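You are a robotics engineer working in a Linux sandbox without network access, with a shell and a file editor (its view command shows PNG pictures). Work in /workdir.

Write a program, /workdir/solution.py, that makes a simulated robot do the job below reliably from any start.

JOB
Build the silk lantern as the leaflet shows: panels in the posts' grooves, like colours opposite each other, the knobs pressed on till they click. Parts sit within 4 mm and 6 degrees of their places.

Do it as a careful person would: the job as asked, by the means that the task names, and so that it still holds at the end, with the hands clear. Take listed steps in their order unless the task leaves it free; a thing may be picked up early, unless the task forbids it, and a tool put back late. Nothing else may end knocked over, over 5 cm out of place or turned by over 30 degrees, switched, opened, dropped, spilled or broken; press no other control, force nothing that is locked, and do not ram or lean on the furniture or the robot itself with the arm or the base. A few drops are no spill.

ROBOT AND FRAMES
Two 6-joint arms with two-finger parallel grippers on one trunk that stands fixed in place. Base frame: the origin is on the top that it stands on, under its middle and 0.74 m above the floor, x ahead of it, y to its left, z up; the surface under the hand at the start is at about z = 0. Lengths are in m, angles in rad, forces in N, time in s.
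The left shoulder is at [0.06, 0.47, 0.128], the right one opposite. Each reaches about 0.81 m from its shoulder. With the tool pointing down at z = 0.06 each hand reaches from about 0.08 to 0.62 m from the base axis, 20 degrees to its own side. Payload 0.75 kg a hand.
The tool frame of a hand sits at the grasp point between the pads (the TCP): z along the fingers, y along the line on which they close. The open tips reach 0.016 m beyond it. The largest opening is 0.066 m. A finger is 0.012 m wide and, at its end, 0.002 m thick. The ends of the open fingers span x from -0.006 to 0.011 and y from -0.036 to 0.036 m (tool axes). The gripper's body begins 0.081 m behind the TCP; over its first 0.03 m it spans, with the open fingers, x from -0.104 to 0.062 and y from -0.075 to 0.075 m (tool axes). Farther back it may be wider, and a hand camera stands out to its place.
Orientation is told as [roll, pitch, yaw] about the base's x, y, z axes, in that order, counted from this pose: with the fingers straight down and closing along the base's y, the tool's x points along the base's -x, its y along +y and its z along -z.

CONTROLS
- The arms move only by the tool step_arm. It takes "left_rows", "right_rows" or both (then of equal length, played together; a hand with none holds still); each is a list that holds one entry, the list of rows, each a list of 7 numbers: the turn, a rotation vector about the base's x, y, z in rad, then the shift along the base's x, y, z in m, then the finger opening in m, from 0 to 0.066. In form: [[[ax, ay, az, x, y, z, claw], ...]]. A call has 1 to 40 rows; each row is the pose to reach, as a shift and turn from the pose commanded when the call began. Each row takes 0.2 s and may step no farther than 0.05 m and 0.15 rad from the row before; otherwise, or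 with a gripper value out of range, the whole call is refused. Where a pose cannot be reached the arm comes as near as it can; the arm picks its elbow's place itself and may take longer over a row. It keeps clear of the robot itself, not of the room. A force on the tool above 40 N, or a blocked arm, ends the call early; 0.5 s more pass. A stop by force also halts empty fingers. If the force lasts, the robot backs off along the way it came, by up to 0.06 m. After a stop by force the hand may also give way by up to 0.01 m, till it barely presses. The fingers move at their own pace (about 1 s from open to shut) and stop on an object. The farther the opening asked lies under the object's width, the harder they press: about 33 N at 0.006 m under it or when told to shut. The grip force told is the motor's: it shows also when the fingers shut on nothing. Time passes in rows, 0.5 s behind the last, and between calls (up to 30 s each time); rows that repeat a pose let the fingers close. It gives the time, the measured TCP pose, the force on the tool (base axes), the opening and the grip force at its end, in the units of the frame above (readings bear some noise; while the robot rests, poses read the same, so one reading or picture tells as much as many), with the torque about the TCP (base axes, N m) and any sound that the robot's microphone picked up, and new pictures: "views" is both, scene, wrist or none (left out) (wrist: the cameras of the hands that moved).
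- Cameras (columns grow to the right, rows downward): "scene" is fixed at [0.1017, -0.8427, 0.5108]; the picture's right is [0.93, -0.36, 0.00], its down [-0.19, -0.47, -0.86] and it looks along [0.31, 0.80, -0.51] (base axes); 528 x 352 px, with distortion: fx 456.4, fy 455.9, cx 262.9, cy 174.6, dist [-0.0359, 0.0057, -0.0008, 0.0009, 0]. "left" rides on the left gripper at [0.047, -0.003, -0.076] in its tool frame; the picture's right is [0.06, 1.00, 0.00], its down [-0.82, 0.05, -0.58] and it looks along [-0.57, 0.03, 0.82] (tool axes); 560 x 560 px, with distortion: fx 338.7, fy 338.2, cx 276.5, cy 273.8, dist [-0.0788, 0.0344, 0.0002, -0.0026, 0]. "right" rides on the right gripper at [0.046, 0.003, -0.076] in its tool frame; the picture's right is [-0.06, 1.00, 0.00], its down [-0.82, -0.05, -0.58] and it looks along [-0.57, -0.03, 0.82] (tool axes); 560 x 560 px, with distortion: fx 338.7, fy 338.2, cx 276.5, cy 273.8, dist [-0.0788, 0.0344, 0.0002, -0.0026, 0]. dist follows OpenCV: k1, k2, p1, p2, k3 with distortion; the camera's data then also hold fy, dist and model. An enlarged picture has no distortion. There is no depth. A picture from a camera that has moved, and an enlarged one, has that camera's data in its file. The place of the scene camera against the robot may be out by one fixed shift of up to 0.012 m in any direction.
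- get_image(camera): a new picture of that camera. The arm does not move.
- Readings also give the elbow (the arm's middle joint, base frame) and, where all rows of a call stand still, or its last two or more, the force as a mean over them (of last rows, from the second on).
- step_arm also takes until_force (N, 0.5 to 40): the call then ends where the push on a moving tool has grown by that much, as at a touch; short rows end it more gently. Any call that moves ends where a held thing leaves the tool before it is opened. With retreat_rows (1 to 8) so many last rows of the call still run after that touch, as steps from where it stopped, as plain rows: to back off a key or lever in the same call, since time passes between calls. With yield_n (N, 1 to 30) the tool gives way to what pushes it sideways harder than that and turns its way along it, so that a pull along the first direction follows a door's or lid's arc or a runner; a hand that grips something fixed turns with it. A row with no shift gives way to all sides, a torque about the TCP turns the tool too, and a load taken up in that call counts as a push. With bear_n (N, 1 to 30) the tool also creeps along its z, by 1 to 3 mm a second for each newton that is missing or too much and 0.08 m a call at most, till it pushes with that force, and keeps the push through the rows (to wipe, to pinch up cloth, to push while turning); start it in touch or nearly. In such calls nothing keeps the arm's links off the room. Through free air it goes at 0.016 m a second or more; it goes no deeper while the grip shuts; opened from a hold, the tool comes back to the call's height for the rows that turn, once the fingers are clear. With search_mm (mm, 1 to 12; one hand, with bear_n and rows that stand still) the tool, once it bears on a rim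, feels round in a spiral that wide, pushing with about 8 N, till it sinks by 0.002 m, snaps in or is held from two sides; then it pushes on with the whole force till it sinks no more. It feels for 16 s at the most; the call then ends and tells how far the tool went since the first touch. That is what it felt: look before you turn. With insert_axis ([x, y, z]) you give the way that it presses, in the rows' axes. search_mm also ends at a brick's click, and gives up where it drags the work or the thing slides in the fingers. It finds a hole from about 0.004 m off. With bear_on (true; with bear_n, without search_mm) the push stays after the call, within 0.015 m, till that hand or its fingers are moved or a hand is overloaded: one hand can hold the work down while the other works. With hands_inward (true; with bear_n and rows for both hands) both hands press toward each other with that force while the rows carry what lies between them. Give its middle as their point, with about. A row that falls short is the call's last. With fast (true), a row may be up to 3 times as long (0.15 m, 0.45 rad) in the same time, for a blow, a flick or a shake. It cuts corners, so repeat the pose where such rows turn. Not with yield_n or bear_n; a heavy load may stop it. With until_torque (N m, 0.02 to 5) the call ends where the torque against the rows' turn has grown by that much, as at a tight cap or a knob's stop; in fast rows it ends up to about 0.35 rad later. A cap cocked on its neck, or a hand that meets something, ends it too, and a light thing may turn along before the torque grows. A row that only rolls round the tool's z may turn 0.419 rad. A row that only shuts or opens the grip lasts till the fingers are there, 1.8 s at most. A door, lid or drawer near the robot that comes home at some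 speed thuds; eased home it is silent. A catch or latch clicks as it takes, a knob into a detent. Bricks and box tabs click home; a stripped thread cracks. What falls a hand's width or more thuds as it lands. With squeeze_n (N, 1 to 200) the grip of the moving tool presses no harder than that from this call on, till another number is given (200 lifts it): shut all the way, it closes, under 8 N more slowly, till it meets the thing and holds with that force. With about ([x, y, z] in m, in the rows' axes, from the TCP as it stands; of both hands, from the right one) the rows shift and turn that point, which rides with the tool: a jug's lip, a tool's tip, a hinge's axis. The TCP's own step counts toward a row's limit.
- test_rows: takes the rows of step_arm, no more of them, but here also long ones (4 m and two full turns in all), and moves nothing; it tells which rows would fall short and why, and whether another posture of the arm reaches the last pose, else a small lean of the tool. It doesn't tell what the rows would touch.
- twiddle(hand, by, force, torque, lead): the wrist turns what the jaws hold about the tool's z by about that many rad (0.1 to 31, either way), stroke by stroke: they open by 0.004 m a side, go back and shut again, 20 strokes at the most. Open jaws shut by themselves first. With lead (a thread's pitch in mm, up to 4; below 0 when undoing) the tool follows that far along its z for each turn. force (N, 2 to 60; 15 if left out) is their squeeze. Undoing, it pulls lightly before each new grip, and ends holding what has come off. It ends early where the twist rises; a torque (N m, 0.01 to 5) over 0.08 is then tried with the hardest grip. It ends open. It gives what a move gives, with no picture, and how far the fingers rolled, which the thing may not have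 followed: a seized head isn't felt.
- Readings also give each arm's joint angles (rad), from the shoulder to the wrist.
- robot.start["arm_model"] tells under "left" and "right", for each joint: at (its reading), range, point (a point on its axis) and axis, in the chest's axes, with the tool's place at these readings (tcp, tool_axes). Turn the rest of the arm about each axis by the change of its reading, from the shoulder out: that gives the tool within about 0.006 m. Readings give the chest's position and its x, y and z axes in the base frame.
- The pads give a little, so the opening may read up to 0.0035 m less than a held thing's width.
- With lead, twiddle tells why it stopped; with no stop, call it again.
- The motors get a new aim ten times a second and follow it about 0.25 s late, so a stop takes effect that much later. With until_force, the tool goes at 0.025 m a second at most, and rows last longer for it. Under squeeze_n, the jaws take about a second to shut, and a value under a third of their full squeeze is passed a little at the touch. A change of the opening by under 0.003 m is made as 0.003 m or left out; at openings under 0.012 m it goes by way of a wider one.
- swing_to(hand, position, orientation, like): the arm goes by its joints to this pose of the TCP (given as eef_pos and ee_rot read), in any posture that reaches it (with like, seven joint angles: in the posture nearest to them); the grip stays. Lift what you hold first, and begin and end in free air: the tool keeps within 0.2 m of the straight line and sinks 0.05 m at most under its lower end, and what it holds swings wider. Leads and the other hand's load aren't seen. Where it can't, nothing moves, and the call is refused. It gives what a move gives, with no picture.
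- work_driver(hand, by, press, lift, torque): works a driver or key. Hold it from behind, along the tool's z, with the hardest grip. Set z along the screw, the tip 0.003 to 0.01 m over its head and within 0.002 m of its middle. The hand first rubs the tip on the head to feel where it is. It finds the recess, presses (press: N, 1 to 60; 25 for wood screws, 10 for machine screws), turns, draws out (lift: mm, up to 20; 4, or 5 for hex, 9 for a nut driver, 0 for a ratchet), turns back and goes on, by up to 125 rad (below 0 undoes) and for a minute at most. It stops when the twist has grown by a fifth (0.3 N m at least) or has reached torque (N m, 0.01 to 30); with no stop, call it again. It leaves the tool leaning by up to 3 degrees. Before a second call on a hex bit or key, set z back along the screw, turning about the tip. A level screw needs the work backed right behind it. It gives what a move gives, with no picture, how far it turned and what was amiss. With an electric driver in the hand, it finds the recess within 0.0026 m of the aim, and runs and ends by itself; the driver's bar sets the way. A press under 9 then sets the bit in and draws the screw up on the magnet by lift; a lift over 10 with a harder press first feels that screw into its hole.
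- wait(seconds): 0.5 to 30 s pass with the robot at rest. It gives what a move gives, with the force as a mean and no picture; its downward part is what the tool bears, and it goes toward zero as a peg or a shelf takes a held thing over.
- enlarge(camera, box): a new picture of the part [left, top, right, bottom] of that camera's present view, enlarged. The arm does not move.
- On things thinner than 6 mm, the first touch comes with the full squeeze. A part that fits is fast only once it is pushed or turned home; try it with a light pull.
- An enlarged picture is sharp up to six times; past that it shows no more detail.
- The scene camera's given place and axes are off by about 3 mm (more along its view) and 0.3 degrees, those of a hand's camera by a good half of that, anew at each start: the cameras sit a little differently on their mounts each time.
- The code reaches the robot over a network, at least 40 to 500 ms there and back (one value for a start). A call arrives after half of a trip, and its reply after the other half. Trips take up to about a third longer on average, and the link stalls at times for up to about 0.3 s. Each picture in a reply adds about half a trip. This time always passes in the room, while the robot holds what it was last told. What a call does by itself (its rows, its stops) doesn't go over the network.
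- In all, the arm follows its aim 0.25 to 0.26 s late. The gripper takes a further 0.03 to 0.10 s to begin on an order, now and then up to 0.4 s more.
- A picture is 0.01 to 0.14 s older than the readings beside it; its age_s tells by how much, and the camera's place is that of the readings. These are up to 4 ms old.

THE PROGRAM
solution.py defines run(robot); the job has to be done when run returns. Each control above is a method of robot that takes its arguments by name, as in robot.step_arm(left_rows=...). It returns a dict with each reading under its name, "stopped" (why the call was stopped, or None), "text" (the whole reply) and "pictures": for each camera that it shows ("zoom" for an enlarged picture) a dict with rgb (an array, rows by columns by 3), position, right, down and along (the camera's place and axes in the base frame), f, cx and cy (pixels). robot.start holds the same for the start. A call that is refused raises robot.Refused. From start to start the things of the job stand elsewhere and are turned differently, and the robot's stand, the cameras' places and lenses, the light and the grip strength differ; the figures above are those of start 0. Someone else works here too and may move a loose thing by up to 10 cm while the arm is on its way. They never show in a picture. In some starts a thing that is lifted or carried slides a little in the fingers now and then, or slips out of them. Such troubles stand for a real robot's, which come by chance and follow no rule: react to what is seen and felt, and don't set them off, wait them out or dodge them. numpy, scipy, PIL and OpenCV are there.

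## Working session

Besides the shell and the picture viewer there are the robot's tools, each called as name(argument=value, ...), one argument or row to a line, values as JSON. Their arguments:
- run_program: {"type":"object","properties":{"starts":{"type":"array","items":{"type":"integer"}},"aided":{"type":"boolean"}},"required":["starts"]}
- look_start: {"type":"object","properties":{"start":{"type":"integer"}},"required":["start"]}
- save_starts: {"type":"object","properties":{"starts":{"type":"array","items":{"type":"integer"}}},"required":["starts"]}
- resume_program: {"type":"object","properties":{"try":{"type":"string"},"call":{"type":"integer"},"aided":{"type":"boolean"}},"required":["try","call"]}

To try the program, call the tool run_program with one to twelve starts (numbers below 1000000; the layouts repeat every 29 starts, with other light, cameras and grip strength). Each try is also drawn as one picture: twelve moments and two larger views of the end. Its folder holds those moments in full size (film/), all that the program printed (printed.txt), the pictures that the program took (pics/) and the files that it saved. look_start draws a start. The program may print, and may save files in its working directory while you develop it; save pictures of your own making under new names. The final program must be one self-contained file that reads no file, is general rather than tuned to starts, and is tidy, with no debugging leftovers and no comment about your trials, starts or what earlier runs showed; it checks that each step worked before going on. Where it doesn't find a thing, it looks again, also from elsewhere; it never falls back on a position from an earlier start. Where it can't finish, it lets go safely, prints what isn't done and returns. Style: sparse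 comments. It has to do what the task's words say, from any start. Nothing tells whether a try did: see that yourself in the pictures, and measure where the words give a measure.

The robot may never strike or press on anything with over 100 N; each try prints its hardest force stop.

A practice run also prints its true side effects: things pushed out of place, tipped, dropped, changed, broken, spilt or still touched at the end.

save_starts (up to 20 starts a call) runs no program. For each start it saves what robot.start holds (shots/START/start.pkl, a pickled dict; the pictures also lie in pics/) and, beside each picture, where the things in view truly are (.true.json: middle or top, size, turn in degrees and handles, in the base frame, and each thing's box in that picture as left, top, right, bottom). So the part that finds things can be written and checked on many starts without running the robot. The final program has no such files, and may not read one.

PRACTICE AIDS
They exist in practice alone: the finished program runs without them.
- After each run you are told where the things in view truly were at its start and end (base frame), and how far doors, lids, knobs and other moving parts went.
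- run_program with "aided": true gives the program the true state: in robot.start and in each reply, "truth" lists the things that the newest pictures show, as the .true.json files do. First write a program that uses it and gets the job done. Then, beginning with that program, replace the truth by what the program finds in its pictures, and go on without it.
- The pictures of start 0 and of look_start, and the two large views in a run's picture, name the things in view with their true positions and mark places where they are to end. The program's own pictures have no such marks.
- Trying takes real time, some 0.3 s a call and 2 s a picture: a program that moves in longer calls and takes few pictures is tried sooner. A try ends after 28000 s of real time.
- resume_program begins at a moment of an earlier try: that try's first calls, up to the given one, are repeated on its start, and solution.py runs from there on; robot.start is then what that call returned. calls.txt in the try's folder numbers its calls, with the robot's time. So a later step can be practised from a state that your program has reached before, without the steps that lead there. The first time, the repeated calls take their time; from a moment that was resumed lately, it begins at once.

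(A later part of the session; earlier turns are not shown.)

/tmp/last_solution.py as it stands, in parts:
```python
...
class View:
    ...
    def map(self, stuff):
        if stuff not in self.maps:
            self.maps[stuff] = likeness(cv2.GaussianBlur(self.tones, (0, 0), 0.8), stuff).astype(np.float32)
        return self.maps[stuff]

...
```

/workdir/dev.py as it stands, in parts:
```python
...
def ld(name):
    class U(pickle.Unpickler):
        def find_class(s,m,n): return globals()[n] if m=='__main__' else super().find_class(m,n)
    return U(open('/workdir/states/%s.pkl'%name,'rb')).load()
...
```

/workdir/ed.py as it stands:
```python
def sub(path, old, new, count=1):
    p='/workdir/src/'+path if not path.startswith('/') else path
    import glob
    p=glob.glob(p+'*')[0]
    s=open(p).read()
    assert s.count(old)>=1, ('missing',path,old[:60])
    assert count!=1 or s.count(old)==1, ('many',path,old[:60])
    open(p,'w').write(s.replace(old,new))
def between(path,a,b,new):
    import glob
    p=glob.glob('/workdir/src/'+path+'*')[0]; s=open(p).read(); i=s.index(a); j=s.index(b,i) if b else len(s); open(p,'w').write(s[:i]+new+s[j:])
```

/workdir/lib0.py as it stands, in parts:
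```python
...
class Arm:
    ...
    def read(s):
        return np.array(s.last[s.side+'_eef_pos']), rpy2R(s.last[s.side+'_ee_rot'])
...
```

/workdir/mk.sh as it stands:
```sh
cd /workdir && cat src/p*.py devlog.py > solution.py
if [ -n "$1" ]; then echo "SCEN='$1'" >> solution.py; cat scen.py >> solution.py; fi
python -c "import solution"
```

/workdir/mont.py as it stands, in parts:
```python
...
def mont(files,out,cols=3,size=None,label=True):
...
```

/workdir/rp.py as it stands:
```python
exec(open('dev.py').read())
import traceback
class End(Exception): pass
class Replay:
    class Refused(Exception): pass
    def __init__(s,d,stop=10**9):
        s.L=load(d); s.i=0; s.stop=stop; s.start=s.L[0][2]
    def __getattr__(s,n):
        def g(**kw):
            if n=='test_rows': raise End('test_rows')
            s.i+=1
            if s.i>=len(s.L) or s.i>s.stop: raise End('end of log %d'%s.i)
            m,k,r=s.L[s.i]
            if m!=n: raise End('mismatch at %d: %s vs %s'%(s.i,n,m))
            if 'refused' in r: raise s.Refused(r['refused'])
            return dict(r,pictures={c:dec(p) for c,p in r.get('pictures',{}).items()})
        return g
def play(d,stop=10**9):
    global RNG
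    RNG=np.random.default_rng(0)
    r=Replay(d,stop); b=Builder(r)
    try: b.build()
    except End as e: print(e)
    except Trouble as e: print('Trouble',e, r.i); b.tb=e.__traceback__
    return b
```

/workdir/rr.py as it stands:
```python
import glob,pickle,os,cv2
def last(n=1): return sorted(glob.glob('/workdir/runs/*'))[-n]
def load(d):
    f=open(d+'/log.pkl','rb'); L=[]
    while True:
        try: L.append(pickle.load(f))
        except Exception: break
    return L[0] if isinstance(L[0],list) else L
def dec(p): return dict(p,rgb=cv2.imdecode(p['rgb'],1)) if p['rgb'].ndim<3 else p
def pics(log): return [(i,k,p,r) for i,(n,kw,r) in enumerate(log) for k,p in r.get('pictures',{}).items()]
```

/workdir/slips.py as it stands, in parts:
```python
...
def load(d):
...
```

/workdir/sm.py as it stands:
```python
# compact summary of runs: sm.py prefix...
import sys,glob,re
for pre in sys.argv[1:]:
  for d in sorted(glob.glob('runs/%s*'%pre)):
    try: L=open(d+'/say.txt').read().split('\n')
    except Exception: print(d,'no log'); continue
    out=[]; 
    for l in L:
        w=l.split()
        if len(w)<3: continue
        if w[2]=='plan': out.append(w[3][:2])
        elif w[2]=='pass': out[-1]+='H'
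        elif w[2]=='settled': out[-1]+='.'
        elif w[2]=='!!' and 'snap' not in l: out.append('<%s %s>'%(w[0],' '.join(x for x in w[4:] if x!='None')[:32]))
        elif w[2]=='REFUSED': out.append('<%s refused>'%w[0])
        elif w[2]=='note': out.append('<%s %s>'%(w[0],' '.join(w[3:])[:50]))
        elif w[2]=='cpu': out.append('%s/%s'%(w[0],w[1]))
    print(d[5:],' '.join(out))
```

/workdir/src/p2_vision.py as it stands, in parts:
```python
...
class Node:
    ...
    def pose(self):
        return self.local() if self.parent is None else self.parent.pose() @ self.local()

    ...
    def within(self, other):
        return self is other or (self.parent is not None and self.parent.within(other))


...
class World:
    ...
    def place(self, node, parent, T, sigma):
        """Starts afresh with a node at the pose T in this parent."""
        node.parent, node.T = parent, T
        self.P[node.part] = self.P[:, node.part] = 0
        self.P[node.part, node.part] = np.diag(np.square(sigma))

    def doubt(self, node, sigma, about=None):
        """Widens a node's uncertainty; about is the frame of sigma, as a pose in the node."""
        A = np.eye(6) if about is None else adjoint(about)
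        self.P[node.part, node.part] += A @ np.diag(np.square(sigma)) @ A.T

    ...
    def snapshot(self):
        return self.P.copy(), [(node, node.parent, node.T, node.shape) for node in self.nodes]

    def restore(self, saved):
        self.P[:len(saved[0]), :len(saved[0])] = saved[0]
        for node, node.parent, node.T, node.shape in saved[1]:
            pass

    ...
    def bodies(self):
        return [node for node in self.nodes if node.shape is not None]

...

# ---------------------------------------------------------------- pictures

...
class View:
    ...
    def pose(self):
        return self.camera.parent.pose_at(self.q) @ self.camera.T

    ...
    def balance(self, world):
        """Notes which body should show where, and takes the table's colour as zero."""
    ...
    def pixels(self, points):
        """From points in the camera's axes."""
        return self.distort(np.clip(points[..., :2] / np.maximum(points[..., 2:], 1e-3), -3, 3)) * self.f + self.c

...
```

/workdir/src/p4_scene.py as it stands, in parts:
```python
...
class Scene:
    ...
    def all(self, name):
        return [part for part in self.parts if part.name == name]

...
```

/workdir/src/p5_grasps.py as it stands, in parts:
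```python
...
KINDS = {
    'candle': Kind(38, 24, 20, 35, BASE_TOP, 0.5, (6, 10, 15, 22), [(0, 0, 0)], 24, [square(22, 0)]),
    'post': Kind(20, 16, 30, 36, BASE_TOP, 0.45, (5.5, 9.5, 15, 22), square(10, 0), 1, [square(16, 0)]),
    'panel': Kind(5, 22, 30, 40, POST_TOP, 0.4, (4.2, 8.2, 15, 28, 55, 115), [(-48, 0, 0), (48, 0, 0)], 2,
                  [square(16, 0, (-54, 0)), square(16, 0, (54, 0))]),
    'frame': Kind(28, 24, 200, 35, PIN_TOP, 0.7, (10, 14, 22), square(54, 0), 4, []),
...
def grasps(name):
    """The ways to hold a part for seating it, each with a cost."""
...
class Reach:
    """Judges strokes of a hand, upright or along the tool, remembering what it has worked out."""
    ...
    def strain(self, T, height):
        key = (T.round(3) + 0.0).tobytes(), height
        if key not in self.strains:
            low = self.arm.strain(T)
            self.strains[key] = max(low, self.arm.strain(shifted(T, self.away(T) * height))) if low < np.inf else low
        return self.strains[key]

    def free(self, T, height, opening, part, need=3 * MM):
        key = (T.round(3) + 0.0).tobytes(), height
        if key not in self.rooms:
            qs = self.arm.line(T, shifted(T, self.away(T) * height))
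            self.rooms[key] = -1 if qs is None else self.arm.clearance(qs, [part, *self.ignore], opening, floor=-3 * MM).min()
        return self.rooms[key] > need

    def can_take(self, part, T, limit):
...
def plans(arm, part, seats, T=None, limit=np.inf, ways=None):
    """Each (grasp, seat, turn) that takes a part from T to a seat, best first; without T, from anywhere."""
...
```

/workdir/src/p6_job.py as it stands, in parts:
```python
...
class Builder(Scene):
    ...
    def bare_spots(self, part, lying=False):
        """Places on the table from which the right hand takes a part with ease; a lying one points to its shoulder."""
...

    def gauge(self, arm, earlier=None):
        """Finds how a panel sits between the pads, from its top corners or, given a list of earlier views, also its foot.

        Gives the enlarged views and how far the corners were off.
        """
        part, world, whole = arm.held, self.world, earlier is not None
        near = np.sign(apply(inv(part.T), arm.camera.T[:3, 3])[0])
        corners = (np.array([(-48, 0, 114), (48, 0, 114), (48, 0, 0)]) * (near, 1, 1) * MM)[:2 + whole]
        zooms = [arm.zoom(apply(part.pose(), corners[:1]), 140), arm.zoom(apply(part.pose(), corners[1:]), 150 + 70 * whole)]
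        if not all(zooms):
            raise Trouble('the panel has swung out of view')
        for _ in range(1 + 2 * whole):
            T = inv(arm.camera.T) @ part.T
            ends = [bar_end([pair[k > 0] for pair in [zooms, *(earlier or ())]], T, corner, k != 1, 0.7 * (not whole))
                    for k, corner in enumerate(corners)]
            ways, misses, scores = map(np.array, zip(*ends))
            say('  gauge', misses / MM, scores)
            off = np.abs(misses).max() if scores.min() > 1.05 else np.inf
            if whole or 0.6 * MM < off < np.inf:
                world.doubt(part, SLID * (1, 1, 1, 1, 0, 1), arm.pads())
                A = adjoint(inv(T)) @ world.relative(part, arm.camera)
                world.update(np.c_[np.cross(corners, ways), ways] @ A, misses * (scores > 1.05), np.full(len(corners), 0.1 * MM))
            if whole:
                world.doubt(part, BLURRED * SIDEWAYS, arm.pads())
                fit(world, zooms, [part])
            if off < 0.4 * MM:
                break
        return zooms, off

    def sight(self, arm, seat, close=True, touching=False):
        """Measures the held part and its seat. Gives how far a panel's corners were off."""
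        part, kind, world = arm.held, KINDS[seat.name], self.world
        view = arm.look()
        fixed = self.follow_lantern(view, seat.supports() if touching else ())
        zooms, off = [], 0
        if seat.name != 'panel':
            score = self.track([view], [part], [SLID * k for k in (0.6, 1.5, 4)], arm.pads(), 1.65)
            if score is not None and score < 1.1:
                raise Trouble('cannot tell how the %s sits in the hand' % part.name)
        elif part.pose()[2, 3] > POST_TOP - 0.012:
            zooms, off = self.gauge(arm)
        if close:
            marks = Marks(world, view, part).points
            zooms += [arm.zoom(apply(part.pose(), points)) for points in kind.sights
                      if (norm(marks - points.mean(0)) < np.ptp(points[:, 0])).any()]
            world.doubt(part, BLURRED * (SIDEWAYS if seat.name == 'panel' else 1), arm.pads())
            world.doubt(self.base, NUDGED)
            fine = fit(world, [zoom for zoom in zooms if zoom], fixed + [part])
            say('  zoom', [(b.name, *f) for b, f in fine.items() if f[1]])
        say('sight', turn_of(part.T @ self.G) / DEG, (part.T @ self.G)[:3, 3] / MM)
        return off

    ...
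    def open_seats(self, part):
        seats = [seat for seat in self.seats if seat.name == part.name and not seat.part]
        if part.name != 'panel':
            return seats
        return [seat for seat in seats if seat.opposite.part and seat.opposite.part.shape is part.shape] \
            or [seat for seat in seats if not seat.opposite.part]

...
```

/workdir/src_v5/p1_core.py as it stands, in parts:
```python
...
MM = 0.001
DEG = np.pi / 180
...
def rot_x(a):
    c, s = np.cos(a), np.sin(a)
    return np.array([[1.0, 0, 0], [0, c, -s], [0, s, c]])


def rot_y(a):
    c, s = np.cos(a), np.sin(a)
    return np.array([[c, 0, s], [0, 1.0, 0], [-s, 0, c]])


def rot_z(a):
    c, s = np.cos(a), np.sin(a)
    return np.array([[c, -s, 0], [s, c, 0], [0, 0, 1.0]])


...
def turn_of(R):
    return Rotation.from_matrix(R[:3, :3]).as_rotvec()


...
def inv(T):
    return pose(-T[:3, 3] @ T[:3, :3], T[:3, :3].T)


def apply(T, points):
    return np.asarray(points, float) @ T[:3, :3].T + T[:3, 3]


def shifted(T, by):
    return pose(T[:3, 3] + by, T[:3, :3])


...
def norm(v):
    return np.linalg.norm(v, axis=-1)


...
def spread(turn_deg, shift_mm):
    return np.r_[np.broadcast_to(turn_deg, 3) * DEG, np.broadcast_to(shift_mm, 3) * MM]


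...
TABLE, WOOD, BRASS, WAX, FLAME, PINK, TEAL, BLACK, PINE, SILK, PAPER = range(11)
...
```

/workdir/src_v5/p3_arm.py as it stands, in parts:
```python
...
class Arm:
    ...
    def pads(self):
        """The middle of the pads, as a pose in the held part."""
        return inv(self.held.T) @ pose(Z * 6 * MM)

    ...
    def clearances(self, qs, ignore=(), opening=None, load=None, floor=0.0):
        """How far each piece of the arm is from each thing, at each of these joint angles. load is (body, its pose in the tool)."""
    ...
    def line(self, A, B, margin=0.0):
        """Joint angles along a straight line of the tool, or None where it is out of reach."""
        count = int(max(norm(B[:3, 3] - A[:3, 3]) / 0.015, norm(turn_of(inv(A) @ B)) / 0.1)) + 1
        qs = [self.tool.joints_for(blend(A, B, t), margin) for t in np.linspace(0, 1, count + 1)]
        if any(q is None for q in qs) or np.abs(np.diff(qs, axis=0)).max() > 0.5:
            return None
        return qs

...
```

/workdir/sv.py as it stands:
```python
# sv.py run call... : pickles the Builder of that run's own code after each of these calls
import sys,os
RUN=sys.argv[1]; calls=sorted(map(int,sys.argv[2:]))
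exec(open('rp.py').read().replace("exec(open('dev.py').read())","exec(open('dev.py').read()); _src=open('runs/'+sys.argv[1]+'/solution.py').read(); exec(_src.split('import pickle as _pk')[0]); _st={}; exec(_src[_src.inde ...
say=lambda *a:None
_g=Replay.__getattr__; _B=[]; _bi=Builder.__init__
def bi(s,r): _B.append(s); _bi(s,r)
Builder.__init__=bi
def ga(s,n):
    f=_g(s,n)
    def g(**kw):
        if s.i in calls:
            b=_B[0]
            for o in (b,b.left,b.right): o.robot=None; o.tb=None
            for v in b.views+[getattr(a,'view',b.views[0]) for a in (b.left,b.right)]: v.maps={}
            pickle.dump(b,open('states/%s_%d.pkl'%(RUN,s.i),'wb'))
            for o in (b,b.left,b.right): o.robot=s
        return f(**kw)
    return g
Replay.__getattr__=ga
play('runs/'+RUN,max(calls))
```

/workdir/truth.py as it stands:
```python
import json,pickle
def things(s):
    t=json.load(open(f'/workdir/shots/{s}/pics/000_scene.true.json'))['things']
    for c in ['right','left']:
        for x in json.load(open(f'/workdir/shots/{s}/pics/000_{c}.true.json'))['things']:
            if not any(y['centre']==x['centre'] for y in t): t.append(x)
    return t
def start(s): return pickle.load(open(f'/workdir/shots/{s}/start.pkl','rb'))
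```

```bash
cd /workdir && (OMP_NUM_THREADS=1 timeout 550 python sv.py 050_start123 428 | tail -1); cat > /tmp/o.py <<'EOF'
exec(open('dev.py').read())
L=load('runs/050_start123'); ims=[]
b=ld('050_start123_428'); a=b.right; part=a.held
for c in (431,434,437,440,443,446):
    v=View(dec(list(L[c][2]['pictures'].values())[0]),a.camera)
    im=v.rgb.copy(); T=inv(a.camera.T)@part.T
    for x,z in ((-48,0),(48,0),(48,114),(-48,114)):
      for y in (-1,1):
        u=v.pixels(apply(T,np.array([(x,4*y,z),(x,9*y,z)])*MM)).astype(int); cv2.line(im,tuple(map(int,u[0])),tuple(map(int,u[1])),(255,0,0) if z else (0,255,0),1)
    cv2.putText(im,'%d'%c,(5,20),0,0.7,(255,0,0),2); ims.append(np.ascontiguousarray(im[40:400,100:460]))
mont(ims,'v/a.png',3,400)
EOF
rm -f v/a.png; OMP_NUM_THREADS=1 python /tmp/o.py
```

```text
end of log 429
```

View /workdir/v/a.png

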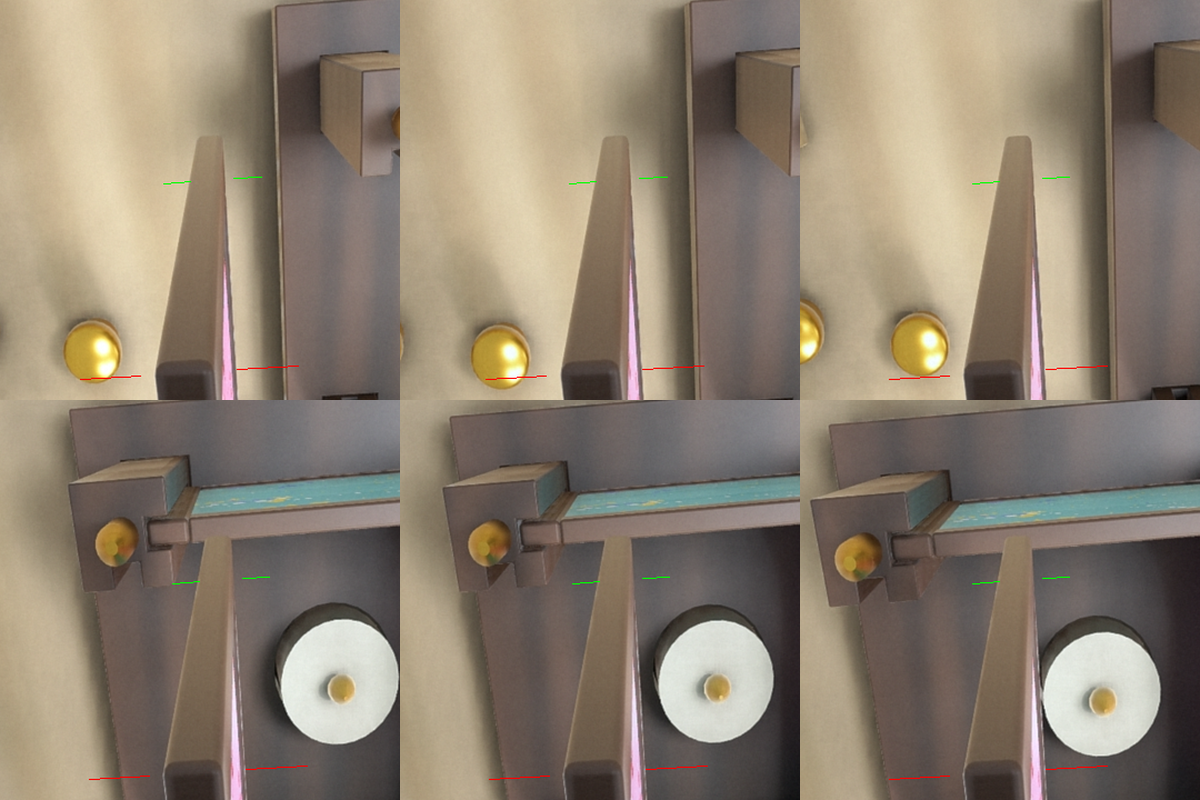

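```bash
cd /workdir && cat > gg.py <<'EOF'
# groups of whole-gauge calls per run
import glob,re,sys
def groups(d):
    out=[];cur=[]
    for l in open(d+'/say.txt'):
        w=l.split()
        if len(w)<3: continue
        if w[2]=='gauge' and len(w)==9:
            c=int(w[0])
            if cur and c-cur[-1]>4: out.append(cur); cur=[]
            if c not in cur: cur.append(c)
        elif w[2]=='note' and 'cannot tell' in l: cur=[]
    return out+[cur]
if __name__=='__main__':
    for d in sorted(glob.glob('runs/049*')+glob.glob('runs/050*')):
        print(d[5:],*[g[-1] for g in groups(d) if g])
EOF
python gg.py > /tmp/gl.txt; cat /tmp/gl.txt | wc -w; (cat /tmp/gl.txt | OMP_NUM_THREADS=1 xargs -P2 -L1 python sv.py > /tmp/sv.out 2>&1 &) ; cat > /tmp/o.py <<'EOF'
exec(open('dev.py').read())
b=ld('050_start124_721'); fr=b.all('frame')[0]; a=b.right
print([(p.name,np.round(p.pose()[:3,3]*1000)) for p in b.world.bodies() if not p.parent and p.shape.stuff[0]!=BLACK])
seats=b.open_seats(fr); reach=Reach(a); kind=KINDS['frame']; T=fr.pose()
pk=[(cost+reach.strain(T@G,kind.lift),G) for G,cost in grasps('frame')]
print('pick',sum(c<np.inf for c,G in pk),sum(c<np.inf and reach.free(T@G,kind.lift,kind.open,fr) for c,G in pk))
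print('seat',len(list(plans(a,fr,seats))))
for c,G in sorted(pk,key=lambda p:p[0])[:4]:
    qs=a.line(T@G,shifted(T@G,Z*kind.lift)); t=a.clearances(qs,[fr],kind.open,floor=-3*MM); print(round(c,2),np.round(G[:3,3]*1000),t.min()*1000,np.unravel_index(t.argmin(),t.shape),t.shape)
print([x.name for x in b.world.bodies() if not (x.within(a.tool) or x in a.links or x is fr)],list(b.world.keep_out))
print(len(b.bare_spots(fr)))
EOF
OMP_NUM_THREADS=1 python /tmp/o.py
```

```text
61
[('leaflet', array([ 582., -222.,    0.])), ('base', array([ 233., -341.,   -0.])), ('frame', array([ 481., -428.,   28.])), ('knob', array([ 510., -226.,    0.])), ('knob', array([ 338., -165.,    0.])), ('knob', array([ 321., -553.,    0.])), ('knob', array([ 297., -478.,    0.])), ('holder', array([ 481., -429.,   -0.])), ('rack', array([430., -48.,  -0.]))]
pick 171 0
seat 208
0.0 [ 19. -54.  18.] 2.5241948722834264 (np.int64(0), np.int64(12)) (4, 116)
0.0 [20. 54. 18.] 2.523059871674331 (np.int64(0), np.int64(41)) (4, 116)
0.04 [ 54. -20.  18.] 2.52433689267529 (np.int64(0), np.int64(41)) (4, 116)
0.04 [-54. -19.  18.] 2.5223947051236477 (np.int64(0), np.int64(12)) (4, 116)
['finger', 'finger', 'palm', 'link', 'link', 'leaflet', 'base', 'candle', 'knob', 'knob', 'knob', 'knob', 'holder', 'rack', 'panel', 'panel', 'panel', 'panel', 'post', 'post', 'post', 'post'] ['other work', 'other stand', 'other leaflet', 'pole', 'right', 'left']
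7
```

```bash
cd /workdir && cat > /tmp/e.py <<'EOF'
from ed import *
sub('p5','''    def free(self, T, height, opening, part, need=3 * MM):
''','''    def free(self, T, height, opening, part, need=3 * MM):
''')
sub('p5','''        return self.rooms[key] > need
''','''        return self.rooms[key] > min(need, 2 * MM if part.name == 'frame' else need)
''')
EOF
PYTHONPATH=. python /tmp/e.py; sleep 560; cat /tmp/sv.out
```

```text
end of log 428
end of log 466
end of log 412
Setback: the candle is not in its place
end of log 511
end of log 443
end of log 529
end of log 432
```

```bash
cd /workdir && cat > gt.py <<'EOF'
# gauge test with artificial slides: gt.py variant
import os
exec(open('dev.py').read())
from gg import groups
import inspect, textwrap
src=open('src/p6_job.py').read(); a0=src.index('    def gauge'); src=textwrap.dedent(src[a0:src.index('    def sight')])
for k in range(1,len(sys.argv)-1,2):
    assert sys.argv[k] in src; src=src.replace(sys.argv[k],sys.argv[k+1])
exec(src); Builder.gauge=gauge
res=[]; rng=np.random.default_rng(1)
for d in sorted(glob.glob('runs/049*')+glob.glob('runs/050*')):
    L=None
    for g in groups(d):
        if not g or not os.path.exists('states/%s_%d.pkl'%(d[5:],g[-1])) or (d[-3:]=='117' and g[-1]==465): continue
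        L=L or load(d); b=ld('%s_%d'%(d[5:],g[-1])); a=b.right; part=a.held; T0=part.T; s0=b.world.snapshot()
        pics={c:dec(list(L[c][2]['pictures'].values())[0]) for c in g+[c-1 for c in g]}
        V={c:View(p,a.camera).balance(b.world) for c,p in pics.items()}
        for t in range(4):
            b.world.restore(s0); P=pose(Z*6*MM)
            dx,dz,ang=rng.normal(size=3)*(4*MM,3*MM,2.5*DEG); side=rng.normal(size=3)*(0.25*DEG,0.2*MM,0.25*DEG)
            b.world.place(part,a.tool,P@pose((dx,side[1],dz),rot_y(ang)@rot_x(side[0])@rot_z(side[2]))@inv(P)@T0,np.zeros(6))
            b.world.doubt(part,spread((0.3,1,0.3),(0.8,0.3,0.8)),a.pads())
            q=[]; a.zoom=lambda *x:V[q.pop(0)]
            q+=[g[0]-1,g[0]]; b.gauge(a); earlier=[]; ok=False
            for k in range(5):
                c=g[k%len(g)]; q+=[c-1,c]
                z,off=b.gauge(a,earlier)
                if earlier and off<0.4*MM: ok=True; break
                earlier=[z]
            err=norm(apply(part.T,KINDS['panel'].feet)-apply(T0,KINDS['panel'].feet)).max()/MM
            res.append((ok,err,k))
            if not ok or err>1.5: print(d[-3:],g[-1],ok,np.round([err,dx/MM,dz/MM,ang/DEG],1),end=' | ')
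r=np.array(res,float); print('\nn',len(r),'fail',(r[:,0]==0).sum(),'wrong',((r[:,0]==1)&(r[:,1]>1.5)).sum(),'views',r[:,2].mean()+1,'med err',np.median(r[:,1]))
EOF
sleep 420; cat /tmp/sv.out | wc -l; pgrep -f sv.py | wc -l
```

```text
18
0
```

```bash
cd /workdir && export OMP_NUM_THREADS=1; (time python gt.py > /tmp/g1.txt 2>&1) 2>&1 | grep real & python gt.py "misses * (scores > 1.05), np.full(len(corners), 0.1 * MM)" "misses, np.where(scores > 1.05, 0.1, 10) * MM" > /tmp/g2.txt 2>&1; wait; cut -c1-900 /tmp/g1.txt; cut -c1-900 /tmp/g2.txt
```

```text
real	3m41.930s
123 363 False [ 0.1  3.8  5.2 -1. ] | 125 439 False [ 8.6  3.5 -0.2 -5.3] | 
n 192 fail 2 wrong 0 views 2.078125 med err 0.061971810108050196
119 274 False [20.1 -2.5  1.  -6.1] | 123 363 False [12.9  3.8  5.2 -1. ] | 125 439 False [8.  0.4 1.1 1.8] | 125 439 False [ 7.8 -5.8  0.2  2. ] | 125 439 False [ 8.   3.5 -0.2 -5.3] | 125 439 False [7.8 2.7 2.3 0.1] | 
n 192 fail 6 wrong 0 views 2.145833333333333 med err 0.06235721853671406
```

```bash
cd /workdir && export OMP_NUM_THREADS=1; python gt.py "misses * (scores > 1.05)" "misses * (scores > 0.65)" > /tmp/g1.txt 2>&1 & cat > /tmp/o.py <<'EOF'
exec(open('dev.py').read())
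import textwrap
src=open('src/p6_job.py').read(); a0=src.index('    def gauge'); src=textwrap.dedent(src[a0:src.index('    def sight')]).replace("misses * (scores > 1.05)","misses * (scores > 0.65)")
exec(src); Builder.gauge=gauge
def say(*x): print(*[np.round(v,1) for v in x[1:]],end=';')
for run,st,q in (('049_start117',456,[458,459,461,462,464,465]),('050_start123',428,[430,431,433,434,436,437])):
    L=load('runs/'+run); b=ld('%s_%d'%(run,st)); a=b.right; part=a.held
    a.zoom=lambda *x:View(dec(list(L[q.pop(0)][2]['pictures'].values())[0]),a.camera).balance(b.world); earlier=[]
    for k in range(3):
        z,off=b.gauge(a,earlier); earlier=[z]; print(round(off*1000,1), np.round(turn_of(part.T@b.G)/DEG,1),np.round((part.T@b.G)[:3,3]/MM,1))
EOF
python /tmp/o.py; wait; cut -c1-900 /tmp/g1.txt
```

```text
[-3.6  9.   9.6] [2.  1.3 0.8];[ 0.1 -0.6 -0.1] [1.8 1.4 0.9];[0. 0. 0.] [1.9 1.4 0.9];inf [0.4 0.1 0.3] [ 9.   0.4 -2. ]
[0. 0. 0.] [1.9 1.4 0.9];[0. 0. 0.] [1.9 1.4 0.9];[ 0.  -0.1  0. ] [1.8 1.3 0.9];inf [0.4 0.1 0.3] [ 9.   0.4 -1.9]
[0. 0. 0.] [2.  1.3 1.2];0.0 [0.3 0.1 0.3] [ 9.   0.4 -1.9]
[0.  0.  7.1] [1.9 1.3 1. ];[ 0.1  0.8 -0.1] [2.1 1.3 1.1];[ 0.  -0.1  0. ] [2.1 1.3 1.1];0.1 [0.3 3.1 0.3] [ 2.3  0.3 -6.1]
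[ 0.  -0.1  0. ] [2.1 1.3 1.1];0.1 [0.3 3.1 0.3] [ 2.3  0.4 -6.1]
[ 0.  -0.1  0. ] [2.  1.3 1.2];0.1 [0.2 3.2 0.3] [ 2.2  0.4 -6.1]

n 192 fail 0 wrong 0 views 2.015625 med err 0.06344312867145942
```

```bash
cd /workdir && cat > /tmp/e.py <<'EOF'
from ed import *
sub('p6','misses * (scores > 1.05)','misses * (scores > 0.65)')
EOF
PYTHONPATH=. python /tmp/e.py; ./mk.sh; rm -f states/049* states/050_start12[2356]*; df -h /workdir | tail -1; du -sh runs
```

```text
/dev/vda        252G   19G   63G  23% /
12G	runs
```

run_program(
  starts=[128,129,130,131,132,133],
)

```text
start 128: the program ran to its end; ended at 1277 s after 702 calls; force stops 0; side effects: none; picture: runs/051_start128/film.png
truly, at the start (base frame, m): lantern base middle [0.21, -0.138, 0.015], turned -73.0 degrees; battery candle middle [0.508, -0.202, 0.033], turned -128.0 degrees; grooved post middle [0.409, -0.408, 0.088], turned -63.0 degrees; grooved post middle [0.437, -0.461, 0.088], turned 27.0 degrees; grooved post middle [0.49, -0.434, 0.088], turned -63.0 degrees; grooved post middle [0.462, -0.38, 0.088], turned -153.0 degrees; pink silk panel middle [0.491, 0.131, 0.065], turned -7.0 degrees; teal silk panel middle [0.486, 0.09, 0.065], turned -7.0 degrees; pink silk panel middle [0.475, -0.006, 0.065], turned -7.0 degrees; teal silk panel middle [0.481, 0.044, 0.065], turned -7.0 degrees; lantern frame middle [0.262, 0.129, 0.006], turned -13.0 degrees; brass knob middle [0.285, -0.286, 0.013], turned -57.0 degrees; brass knob middle [0.255, -0.53, 0.013], turned 41.0 degrees; brass knob middle [0.154, -0.358, 0.013], turned -48.0 degrees; brass knob middle [0.386, -0.035, 0.013], turned 101.0 degrees; poppy stem middle [0.5, 0.357, 0.075], turned -90.0 degrees
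truly, at the end (base frame, m): lantern base middle [0.21, -0.138, 0.015], turned -73.0 degrees; grooved post middle [0.173, -0.205, 0.088], turned 17.0 degrees; grooved post middle [0.246, -0.07, 0.088], turned -163.0 degrees; grooved post middle [0.143, -0.101, 0.088], turned -73.0 degrees; pink silk panel middle [0.261, -0.122, 0.087], turned -73.0 degrees; teal silk panel middle [0.194, -0.085, 0.087], turned -164.0 degrees; pink silk panel middle [0.158, -0.152, 0.087], turned -73.0 degrees; teal silk panel middle [0.225, -0.19, 0.087], turned -164.0 degrees; lantern frame middle [0.21, -0.138, 0.151], turned -73.0 degrees; brass knob middle [0.143, -0.101, 0.17], turned -9.0 degrees; brass knob middle [0.277, -0.174, 0.17], turned 105.0 degrees; brass knob middle [0.173, -0.205, 0.17], turned -28.0 degrees; brass knob middle [0.246, -0.07, 0.17], turned 116.0 degrees; stepped block middle [0.365, 0.55, 0.027], turned -90.0 degrees; leaf collar middle [0.255, 0.55, 0.011], turned -108.0 degrees; seed head middle [0.25, 0.345, 0.016], turned 90.0 degrees
Setback: the frame is not in its place

start 129: the program ran to its end; ended at 1342 s after 692 calls; force stops 0; side effects: none; picture: runs/051_start129/film.png
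truly, at the start (base frame, m): lantern base middle [0.324, -0.206, 0.015], turned 31.0 degrees; battery candle middle [0.494, -0.165, 0.033], turned 66.0 degrees; grooved post middle [0.449, -0.402, 0.088], turned -96.0 degrees; grooved post middle [0.442, -0.461, 0.088], turned -6.0 degrees; grooved post middle [0.502, -0.468, 0.088], turned -96.0 degrees; grooved post middle [0.508, -0.408, 0.088], turned 174.0 degrees; pink silk panel middle [0.475, 0.12, 0.065], turned 1.0 degrees; teal silk panel middle [0.476, 0.078, 0.065], turned 1.0 degrees; pink silk panel middle [0.478, -0.018, 0.065], turned 1.0 degrees; teal silk panel middle [0.477, 0.032, 0.065], turned 1.0 degrees; lantern frame middle [0.224, 0.055, 0.006], turned -53.0 degrees; brass knob middle [0.38, -0.498, 0.013], turned -152.0 degrees; brass knob middle [0.479, -0.526, 0.013], turned 91.0 degrees; brass knob middle [0.162, -0.317, 0.013], turned -47.0 degrees; stepped block middle [0.365, 0.55, 0.027], turned -90.0 degrees; poppy stem middle [0.5, 0.357, 0.075], turned -90.0 degrees
truly, at the end (base frame, m): lantern base middle [0.324, -0.205, 0.015], turned 31.0 degrees; grooved post middle [0.25, -0.187, 0.088], turned -59.0 degrees; grooved post middle [0.306, -0.28, 0.088], turned 31.0 degrees; grooved post middle [0.343, -0.131, 0.088], turned -149.0 degrees; grooved post middle [0.398, -0.223, 0.088], turned 121.0 degrees; pink silk panel middle [0.297, -0.159, 0.087], turned -149.0 degrees; teal silk panel middle [0.371, -0.178, 0.087], turned -59.0 degrees; pink silk panel middle [0.352, -0.252, 0.087], turned -149.0 degrees; teal silk panel middle [0.278, -0.233, 0.087], turned 121.0 degrees; lantern frame middle [0.324, -0.205, 0.151], turned -59.0 degrees; brass knob middle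 [0.398, -0.223, 0.17], turned -121.0 degrees; brass knob middle [0.343, -0.131, 0.17], turned 137.0 degrees; brass knob middle [0.25, -0.187, 0.17], turned 160.0 degrees; brass knob middle [0.306, -0.28, 0.17], turned -58.0 degrees; leaf collar middle [0.26, 0.435, 0.011], turned -60.0 degrees; stepped block middle [0.365, 0.55, 0.027], turned -90.0 degrees

start 130: the program ran to its end; ended at 1323 s after 669 calls; force stops 0; side effects: none; picture: runs/051_start130/film.png
truly, at the start (base frame, m): lantern base middle [0.315, -0.22, 0.015], turned -80.0 degrees; battery candle middle [0.22, -0.362, 0.033], turned -32.0 degrees; grooved post middle [0.457, -0.375, 0.088], turned -102.0 degrees; grooved post middle [0.445, -0.434, 0.088], turned -12.0 degrees; grooved post middle [0.503, -0.446, 0.088], turned -102.0 degrees; grooved post middle [0.516, -0.387, 0.088], turned 168.0 degrees; pink silk panel middle [0.471, 0.113, 0.065], turned -2.0 degrees; teal silk panel middle [0.47, 0.071, 0.065], turned -2.0 degrees; pink silk panel middle [0.467, -0.025, 0.065], turned -2.0 degrees; teal silk panel middle [0.469, 0.025, 0.065], turned -2.0 degrees; lantern frame middle [0.169, 0.012, 0.006], turned 82.0 degrees; brass knob middle [0.456, -0.256, 0.013], turned -125.0 degrees; brass knob middle [0.376, -0.476, 0.013], turned -71.0 degrees; brass knob middle [0.195, -0.442, 0.013], turned -24.0 degrees; brass knob middle [0.254, -0.467, 0.013], turned 81.0 degrees; poppy stem middle [0.5, 0.357, 0.075], turned -90.0 degrees
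truly, at the end (base frame, m): lantern base middle [0.316, -0.219, 0.015], turned -80.0 degrees; grooved post middle [0.253, -0.176, 0.088], turned -80.0 degrees; grooved post middle [0.272, -0.282, 0.088], turned 10.0 degrees; grooved post middle [0.359, -0.156, 0.088], turned -169.0 degrees; grooved post middle [0.378, -0.263, 0.088], turned 101.0 degrees; pink silk panel middle [0.305, -0.167, 0.087], turned -170.0 degrees; teal silk panel middle [0.368, -0.21, 0.087], turned -80.0 degrees; pink silk panel middle [0.325, -0.273, 0.087], turned 11.0 degrees; teal silk panel middle [0.262, -0.23, 0.087], turned -79.0 degrees; lantern frame middle [0.315, -0.22, 0.151], turned 10.0 degrees; brass knob middle [0.359, -0.156, 0.17], turned -52.0 degrees; brass knob middle [0.378, -0.263, 0.17], turned -30.0 degrees; brass knob middle [0.272, -0.283, 0.17], turned 0.0 degrees; brass knob middle [0.253, -0.176, 0.17], turned 136.0 degrees; leaf collar middle [0.26, 0.435, 0.011], turned -60.0 degrees; stepped block middle [0.365, 0.55, 0.027], turned -90.0 degrees

start 131: the program ran to its end; ended at 1149 s after 650 calls; force stops 0; side effects: none; picture: runs/051_start131/film.png
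truly, at the start (base frame, m): lantern base middle [0.25, -0.173, 0.015], turned 96.0 degrees; battery candle middle [0.413, -0.301, 0.033], turned -59.0 degrees; grooved post middle [0.307, -0.392, 0.088], turned -70.0 degrees; grooved post middle [0.328, -0.448, 0.088], turned 20.0 degrees; grooved post middle [0.384, -0.427, 0.088], turned -70.0 degrees; grooved post middle [0.364, -0.371, 0.088], turned -160.0 degrees; pink silk panel middle [0.471, 0.091, 0.065], turned 2.0 degrees; teal silk panel middle [0.472, 0.049, 0.065], turned 2.0 degrees; pink silk panel middle [0.476, -0.047, 0.065], turned 2.0 degrees; teal silk panel middle [0.474, 0.004, 0.065], turned 2.0 degrees; lantern frame middle [0.246, 0.037, 0.006], turned 162.0 degrees; brass knob middle [0.41, -0.234, 0.013], turned -146.0 degrees; brass knob middle [0.234, -0.423, 0.013], turned -147.0 degrees; brass knob middle [0.131, -0.228, 0.013], turned 111.0 degrees; brass knob middle [0.441, -0.122, 0.013], turned 70.0 degrees; stepped block middle [0.365, 0.55, 0.027], turned -90.0 degrees
truly, at the end (base frame, m): lantern base middle [0.25, -0.173, 0.015], turned 96.0 degrees; grooved post middle [0.202, -0.232, 0.088], turned 6.0 degrees; grooved post middle [0.31, -0.221, 0.088], turned 96.0 degrees; grooved post middle [0.299, -0.113, 0.088], turned -174.0 degrees; grooved post middle [0.191, -0.125, 0.088], turned -84.0 degrees; pink silk panel middle [0.304, -0.167, 0.087], turned -84.0 degrees; teal silk panel middle [0.245, -0.119, 0.087], turned -174.0 degrees; pink silk panel middle [0.197, -0.178, 0.087], turned 96.0 degrees; teal silk panel middle [0.256, -0.226, 0.087], turned -174.0 degrees; lantern frame middle [0.25, -0.172, 0.151], turned -174.0 degrees; brass knob middle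 [0.191, -0.125, 0.17], turned -91.0 degrees; brass knob middle [0.31, -0.221, 0.17], turned -110.0 degrees; brass knob middle [0.202, -0.233, 0.17], turned -19.0 degrees; brass knob middle [0.299, -0.112, 0.17], turned 92.0 degrees; leaf collar middle [0.26, 0.435, 0.011], turned -60.0 degrees; post holder middle [0.346, -0.41, 0.014], turned -70.0 degrees

start 132: the program ran to its end; ended at 1124 s after 656 calls; force stops 0; side effects: none; picture: runs/051_start132/film.png
truly, at the start (base frame, m): lantern base middle [0.183, -0.209, 0.015], turned -78.0 degrees; battery candle middle [0.4, -0.289, 0.033], turned 144.0 degrees; grooved post middle [0.405, -0.412, 0.088], turned -85.0 degrees; grooved post middle [0.41, -0.471, 0.088], turned 5.0 degrees; grooved post middle [0.47, -0.466, 0.088], turned -85.0 degrees; grooved post middle [0.464, -0.406, 0.088], turned -175.0 degrees; pink silk panel middle [0.431, 0.139, 0.065], turned -13.0 degrees; teal silk panel middle [0.422, 0.099, 0.065], turned -13.0 degrees; pink silk panel middle [0.4, 0.005, 0.065], turned -13.0 degrees; teal silk panel middle [0.411, 0.054, 0.065], turned -13.0 degrees; lantern frame middle [0.25, 0.066, 0.006], turned -179.0 degrees; brass knob middle [0.522, -0.421, 0.013], turned -12.0 degrees; brass knob middle [0.507, -0.273, 0.013], turned -153.0 degrees; brass knob middle [0.344, -0.114, 0.013], turned 158.0 degrees; brass knob middle [0.307, -0.47, 0.013], turned 106.0 degrees; panel holder middle [0.416, 0.075, 0.014], turned -103.0 degrees
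truly, at the end (base frame, m): lantern base middle [0.184, -0.209, 0.015], turned -78.0 degrees; grooved post middle [0.143, -0.273, 0.088], turned 12.0 degrees; grooved post middle [0.248, -0.25, 0.088], turned 102.0 degrees; grooved post middle [0.225, -0.145, 0.088], turned -168.0 degrees; grooved post middle [0.119, -0.168, 0.088], turned -77.0 degrees; pink silk panel middle [0.237, -0.198, 0.087], turned -78.0 degrees; teal silk panel middle [0.172, -0.157, 0.087], turned -168.0 degrees; pink silk panel middle [0.131, -0.22, 0.087], turned 103.0 degrees; teal silk panel middle [0.196, -0.261, 0.087], turned -168.0 degrees; lantern frame middle [0.184, -0.209, 0.151], turned -168.0 degrees; brass knob middle [0.225, -0.145, 0.17], turned 58.0 degrees; brass knob middle [0.143, -0.272, 0.17], turned -136.0 degrees; brass knob middle [0.248, -0.25, 0.17], turned 154.0 degrees; brass knob middle [0.119, -0.168, 0.17], turned 179.0 degrees; post holder middle [0.437, -0.439, 0.014], turned -85.0 degrees; seed head middle [0.307, 0.318, 0.016], turned 90.0 degrees

start 133: the program ran to its end; ended at 1377 s after 716 calls; force stops 0; side effects: none; picture: runs/051_start133/film.png
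truly, at the start (base frame, m): lantern base middle [0.404, -0.162, 0.015], turned -9.0 degrees; battery candle middle [0.225, -0.303, 0.033], turned -38.0 degrees; grooved post middle [0.424, -0.443, 0.088], turned -78.0 degrees; grooved post middle [0.437, -0.502, 0.088], turned 12.0 degrees; grooved post middle [0.495, -0.489, 0.088], turned -78.0 degrees; grooved post middle [0.483, -0.43, 0.088], turned -168.0 degrees; pink silk panel middle [0.481, 0.11, 0.065], turned -18.0 degrees; teal silk panel middle [0.468, 0.071, 0.065], turned -18.0 degrees; pink silk panel middle [0.438, -0.021, 0.065], turned -18.0 degrees; teal silk panel middle [0.454, 0.027, 0.065], turned -18.0 degrees; lantern frame middle [0.188, 0.045, 0.006], turned 108.0 degrees; brass knob middle [0.242, -0.19, 0.013], turned 64.0 degrees; brass knob middle [0.333, -0.384, 0.013], turned -33.0 degrees; brass knob middle [0.27, -0.411, 0.013], turned -150.0 degrees; brass knob middle [0.285, -0.206, 0.013], turned 175.0 degrees; poppy stem middle [0.5, 0.357, 0.075], turned -90.0 degrees
truly, at the end (base frame, m): lantern base middle [0.393, -0.187, 0.015], turned -9.0 degrees; battery candle middle [0.393, -0.187, 0.041], turned -53.0 degrees; grooved post middle [0.332, -0.232, 0.088], turned -9.0 degrees; grooved post middle [0.438, -0.249, 0.088], turned 81.0 degrees; grooved post middle [0.456, -0.142, 0.088], turned 171.0 degrees; grooved post middle [0.349, -0.125, 0.088], turned -99.0 degrees; pink silk panel middle [0.446, -0.195, 0.087], turned -99.0 degrees; teal silk panel middle [0.402, -0.133, 0.087], turned 171.0 degrees; pink silk panel middle [0.34, -0.178, 0.087], turned -99.0 degrees; teal silk panel middle [0.385, -0.24, 0.087], turned 171.0 degrees; lantern frame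 middle [0.394, -0.187, 0.151], turned 81.0 degrees; brass knob middle [0.349, -0.125, 0.17], turned -50.0 degrees; brass knob middle [0.438, -0.249, 0.17], turned -14.0 degrees; brass knob middle [0.331, -0.232, 0.17], turned -130.0 degrees; brass knob middle [0.456, -0.142, 0.17], turned 166.0 degrees; leaf collar middle [0.26, 0.435, 0.011], turned -60.0 degrees
Setback: the frame slipped out of the hand
```

```bash
cd /workdir && python sm.py 051 | cut -c1-700
```

```text
051_start128 ca. po. po. po. po.. paH. paH. paH. paH. fr <514 the frame is not in its place> <524 found frame 1.59 [205.52 189.15 6.00] 0.00> <528 found frame 1.51 [205.57 188.93 6.01] 0.00> fr <533 aside False frame right [0.44 -0.19] [-0.39 0.00 ->. kn. kn. kn. kn. 702/t1277
051_start129 ca. po. po.. po. po. paH. paH. paH.. paH. fr. kn. kn. kn. kn. 692/t1342
051_start130 ca. po. po.... po. po.. pa. paH. paH. paH. fr. kn. kn. kn. kn. 669/t1323
051_start131 ca. po. po. po.. po. pa. paH. paH. paH. fr. kn. kn. kn. kn. 650/t1149
051_start132 ca. po. po. po.. po. pa. paH. paH. paH. fr. kn. kn. kn. kn. 656/t1124
051_start133 <35 draw [-10.94 -33.25 0.00]> ca. po. po. po.. po. paH. paH. paH. paH. fr <528 stopped in row 6 (right hand): t> <529 the frame slipped out of the hand> <540 found frame 1.58 [185.45 43.15 6.00] 0.00> <545 found frame 1.48 [184.94 43.61 6.01] 0.00> fr. kn. kn. kn. kn. 716/t1377
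```

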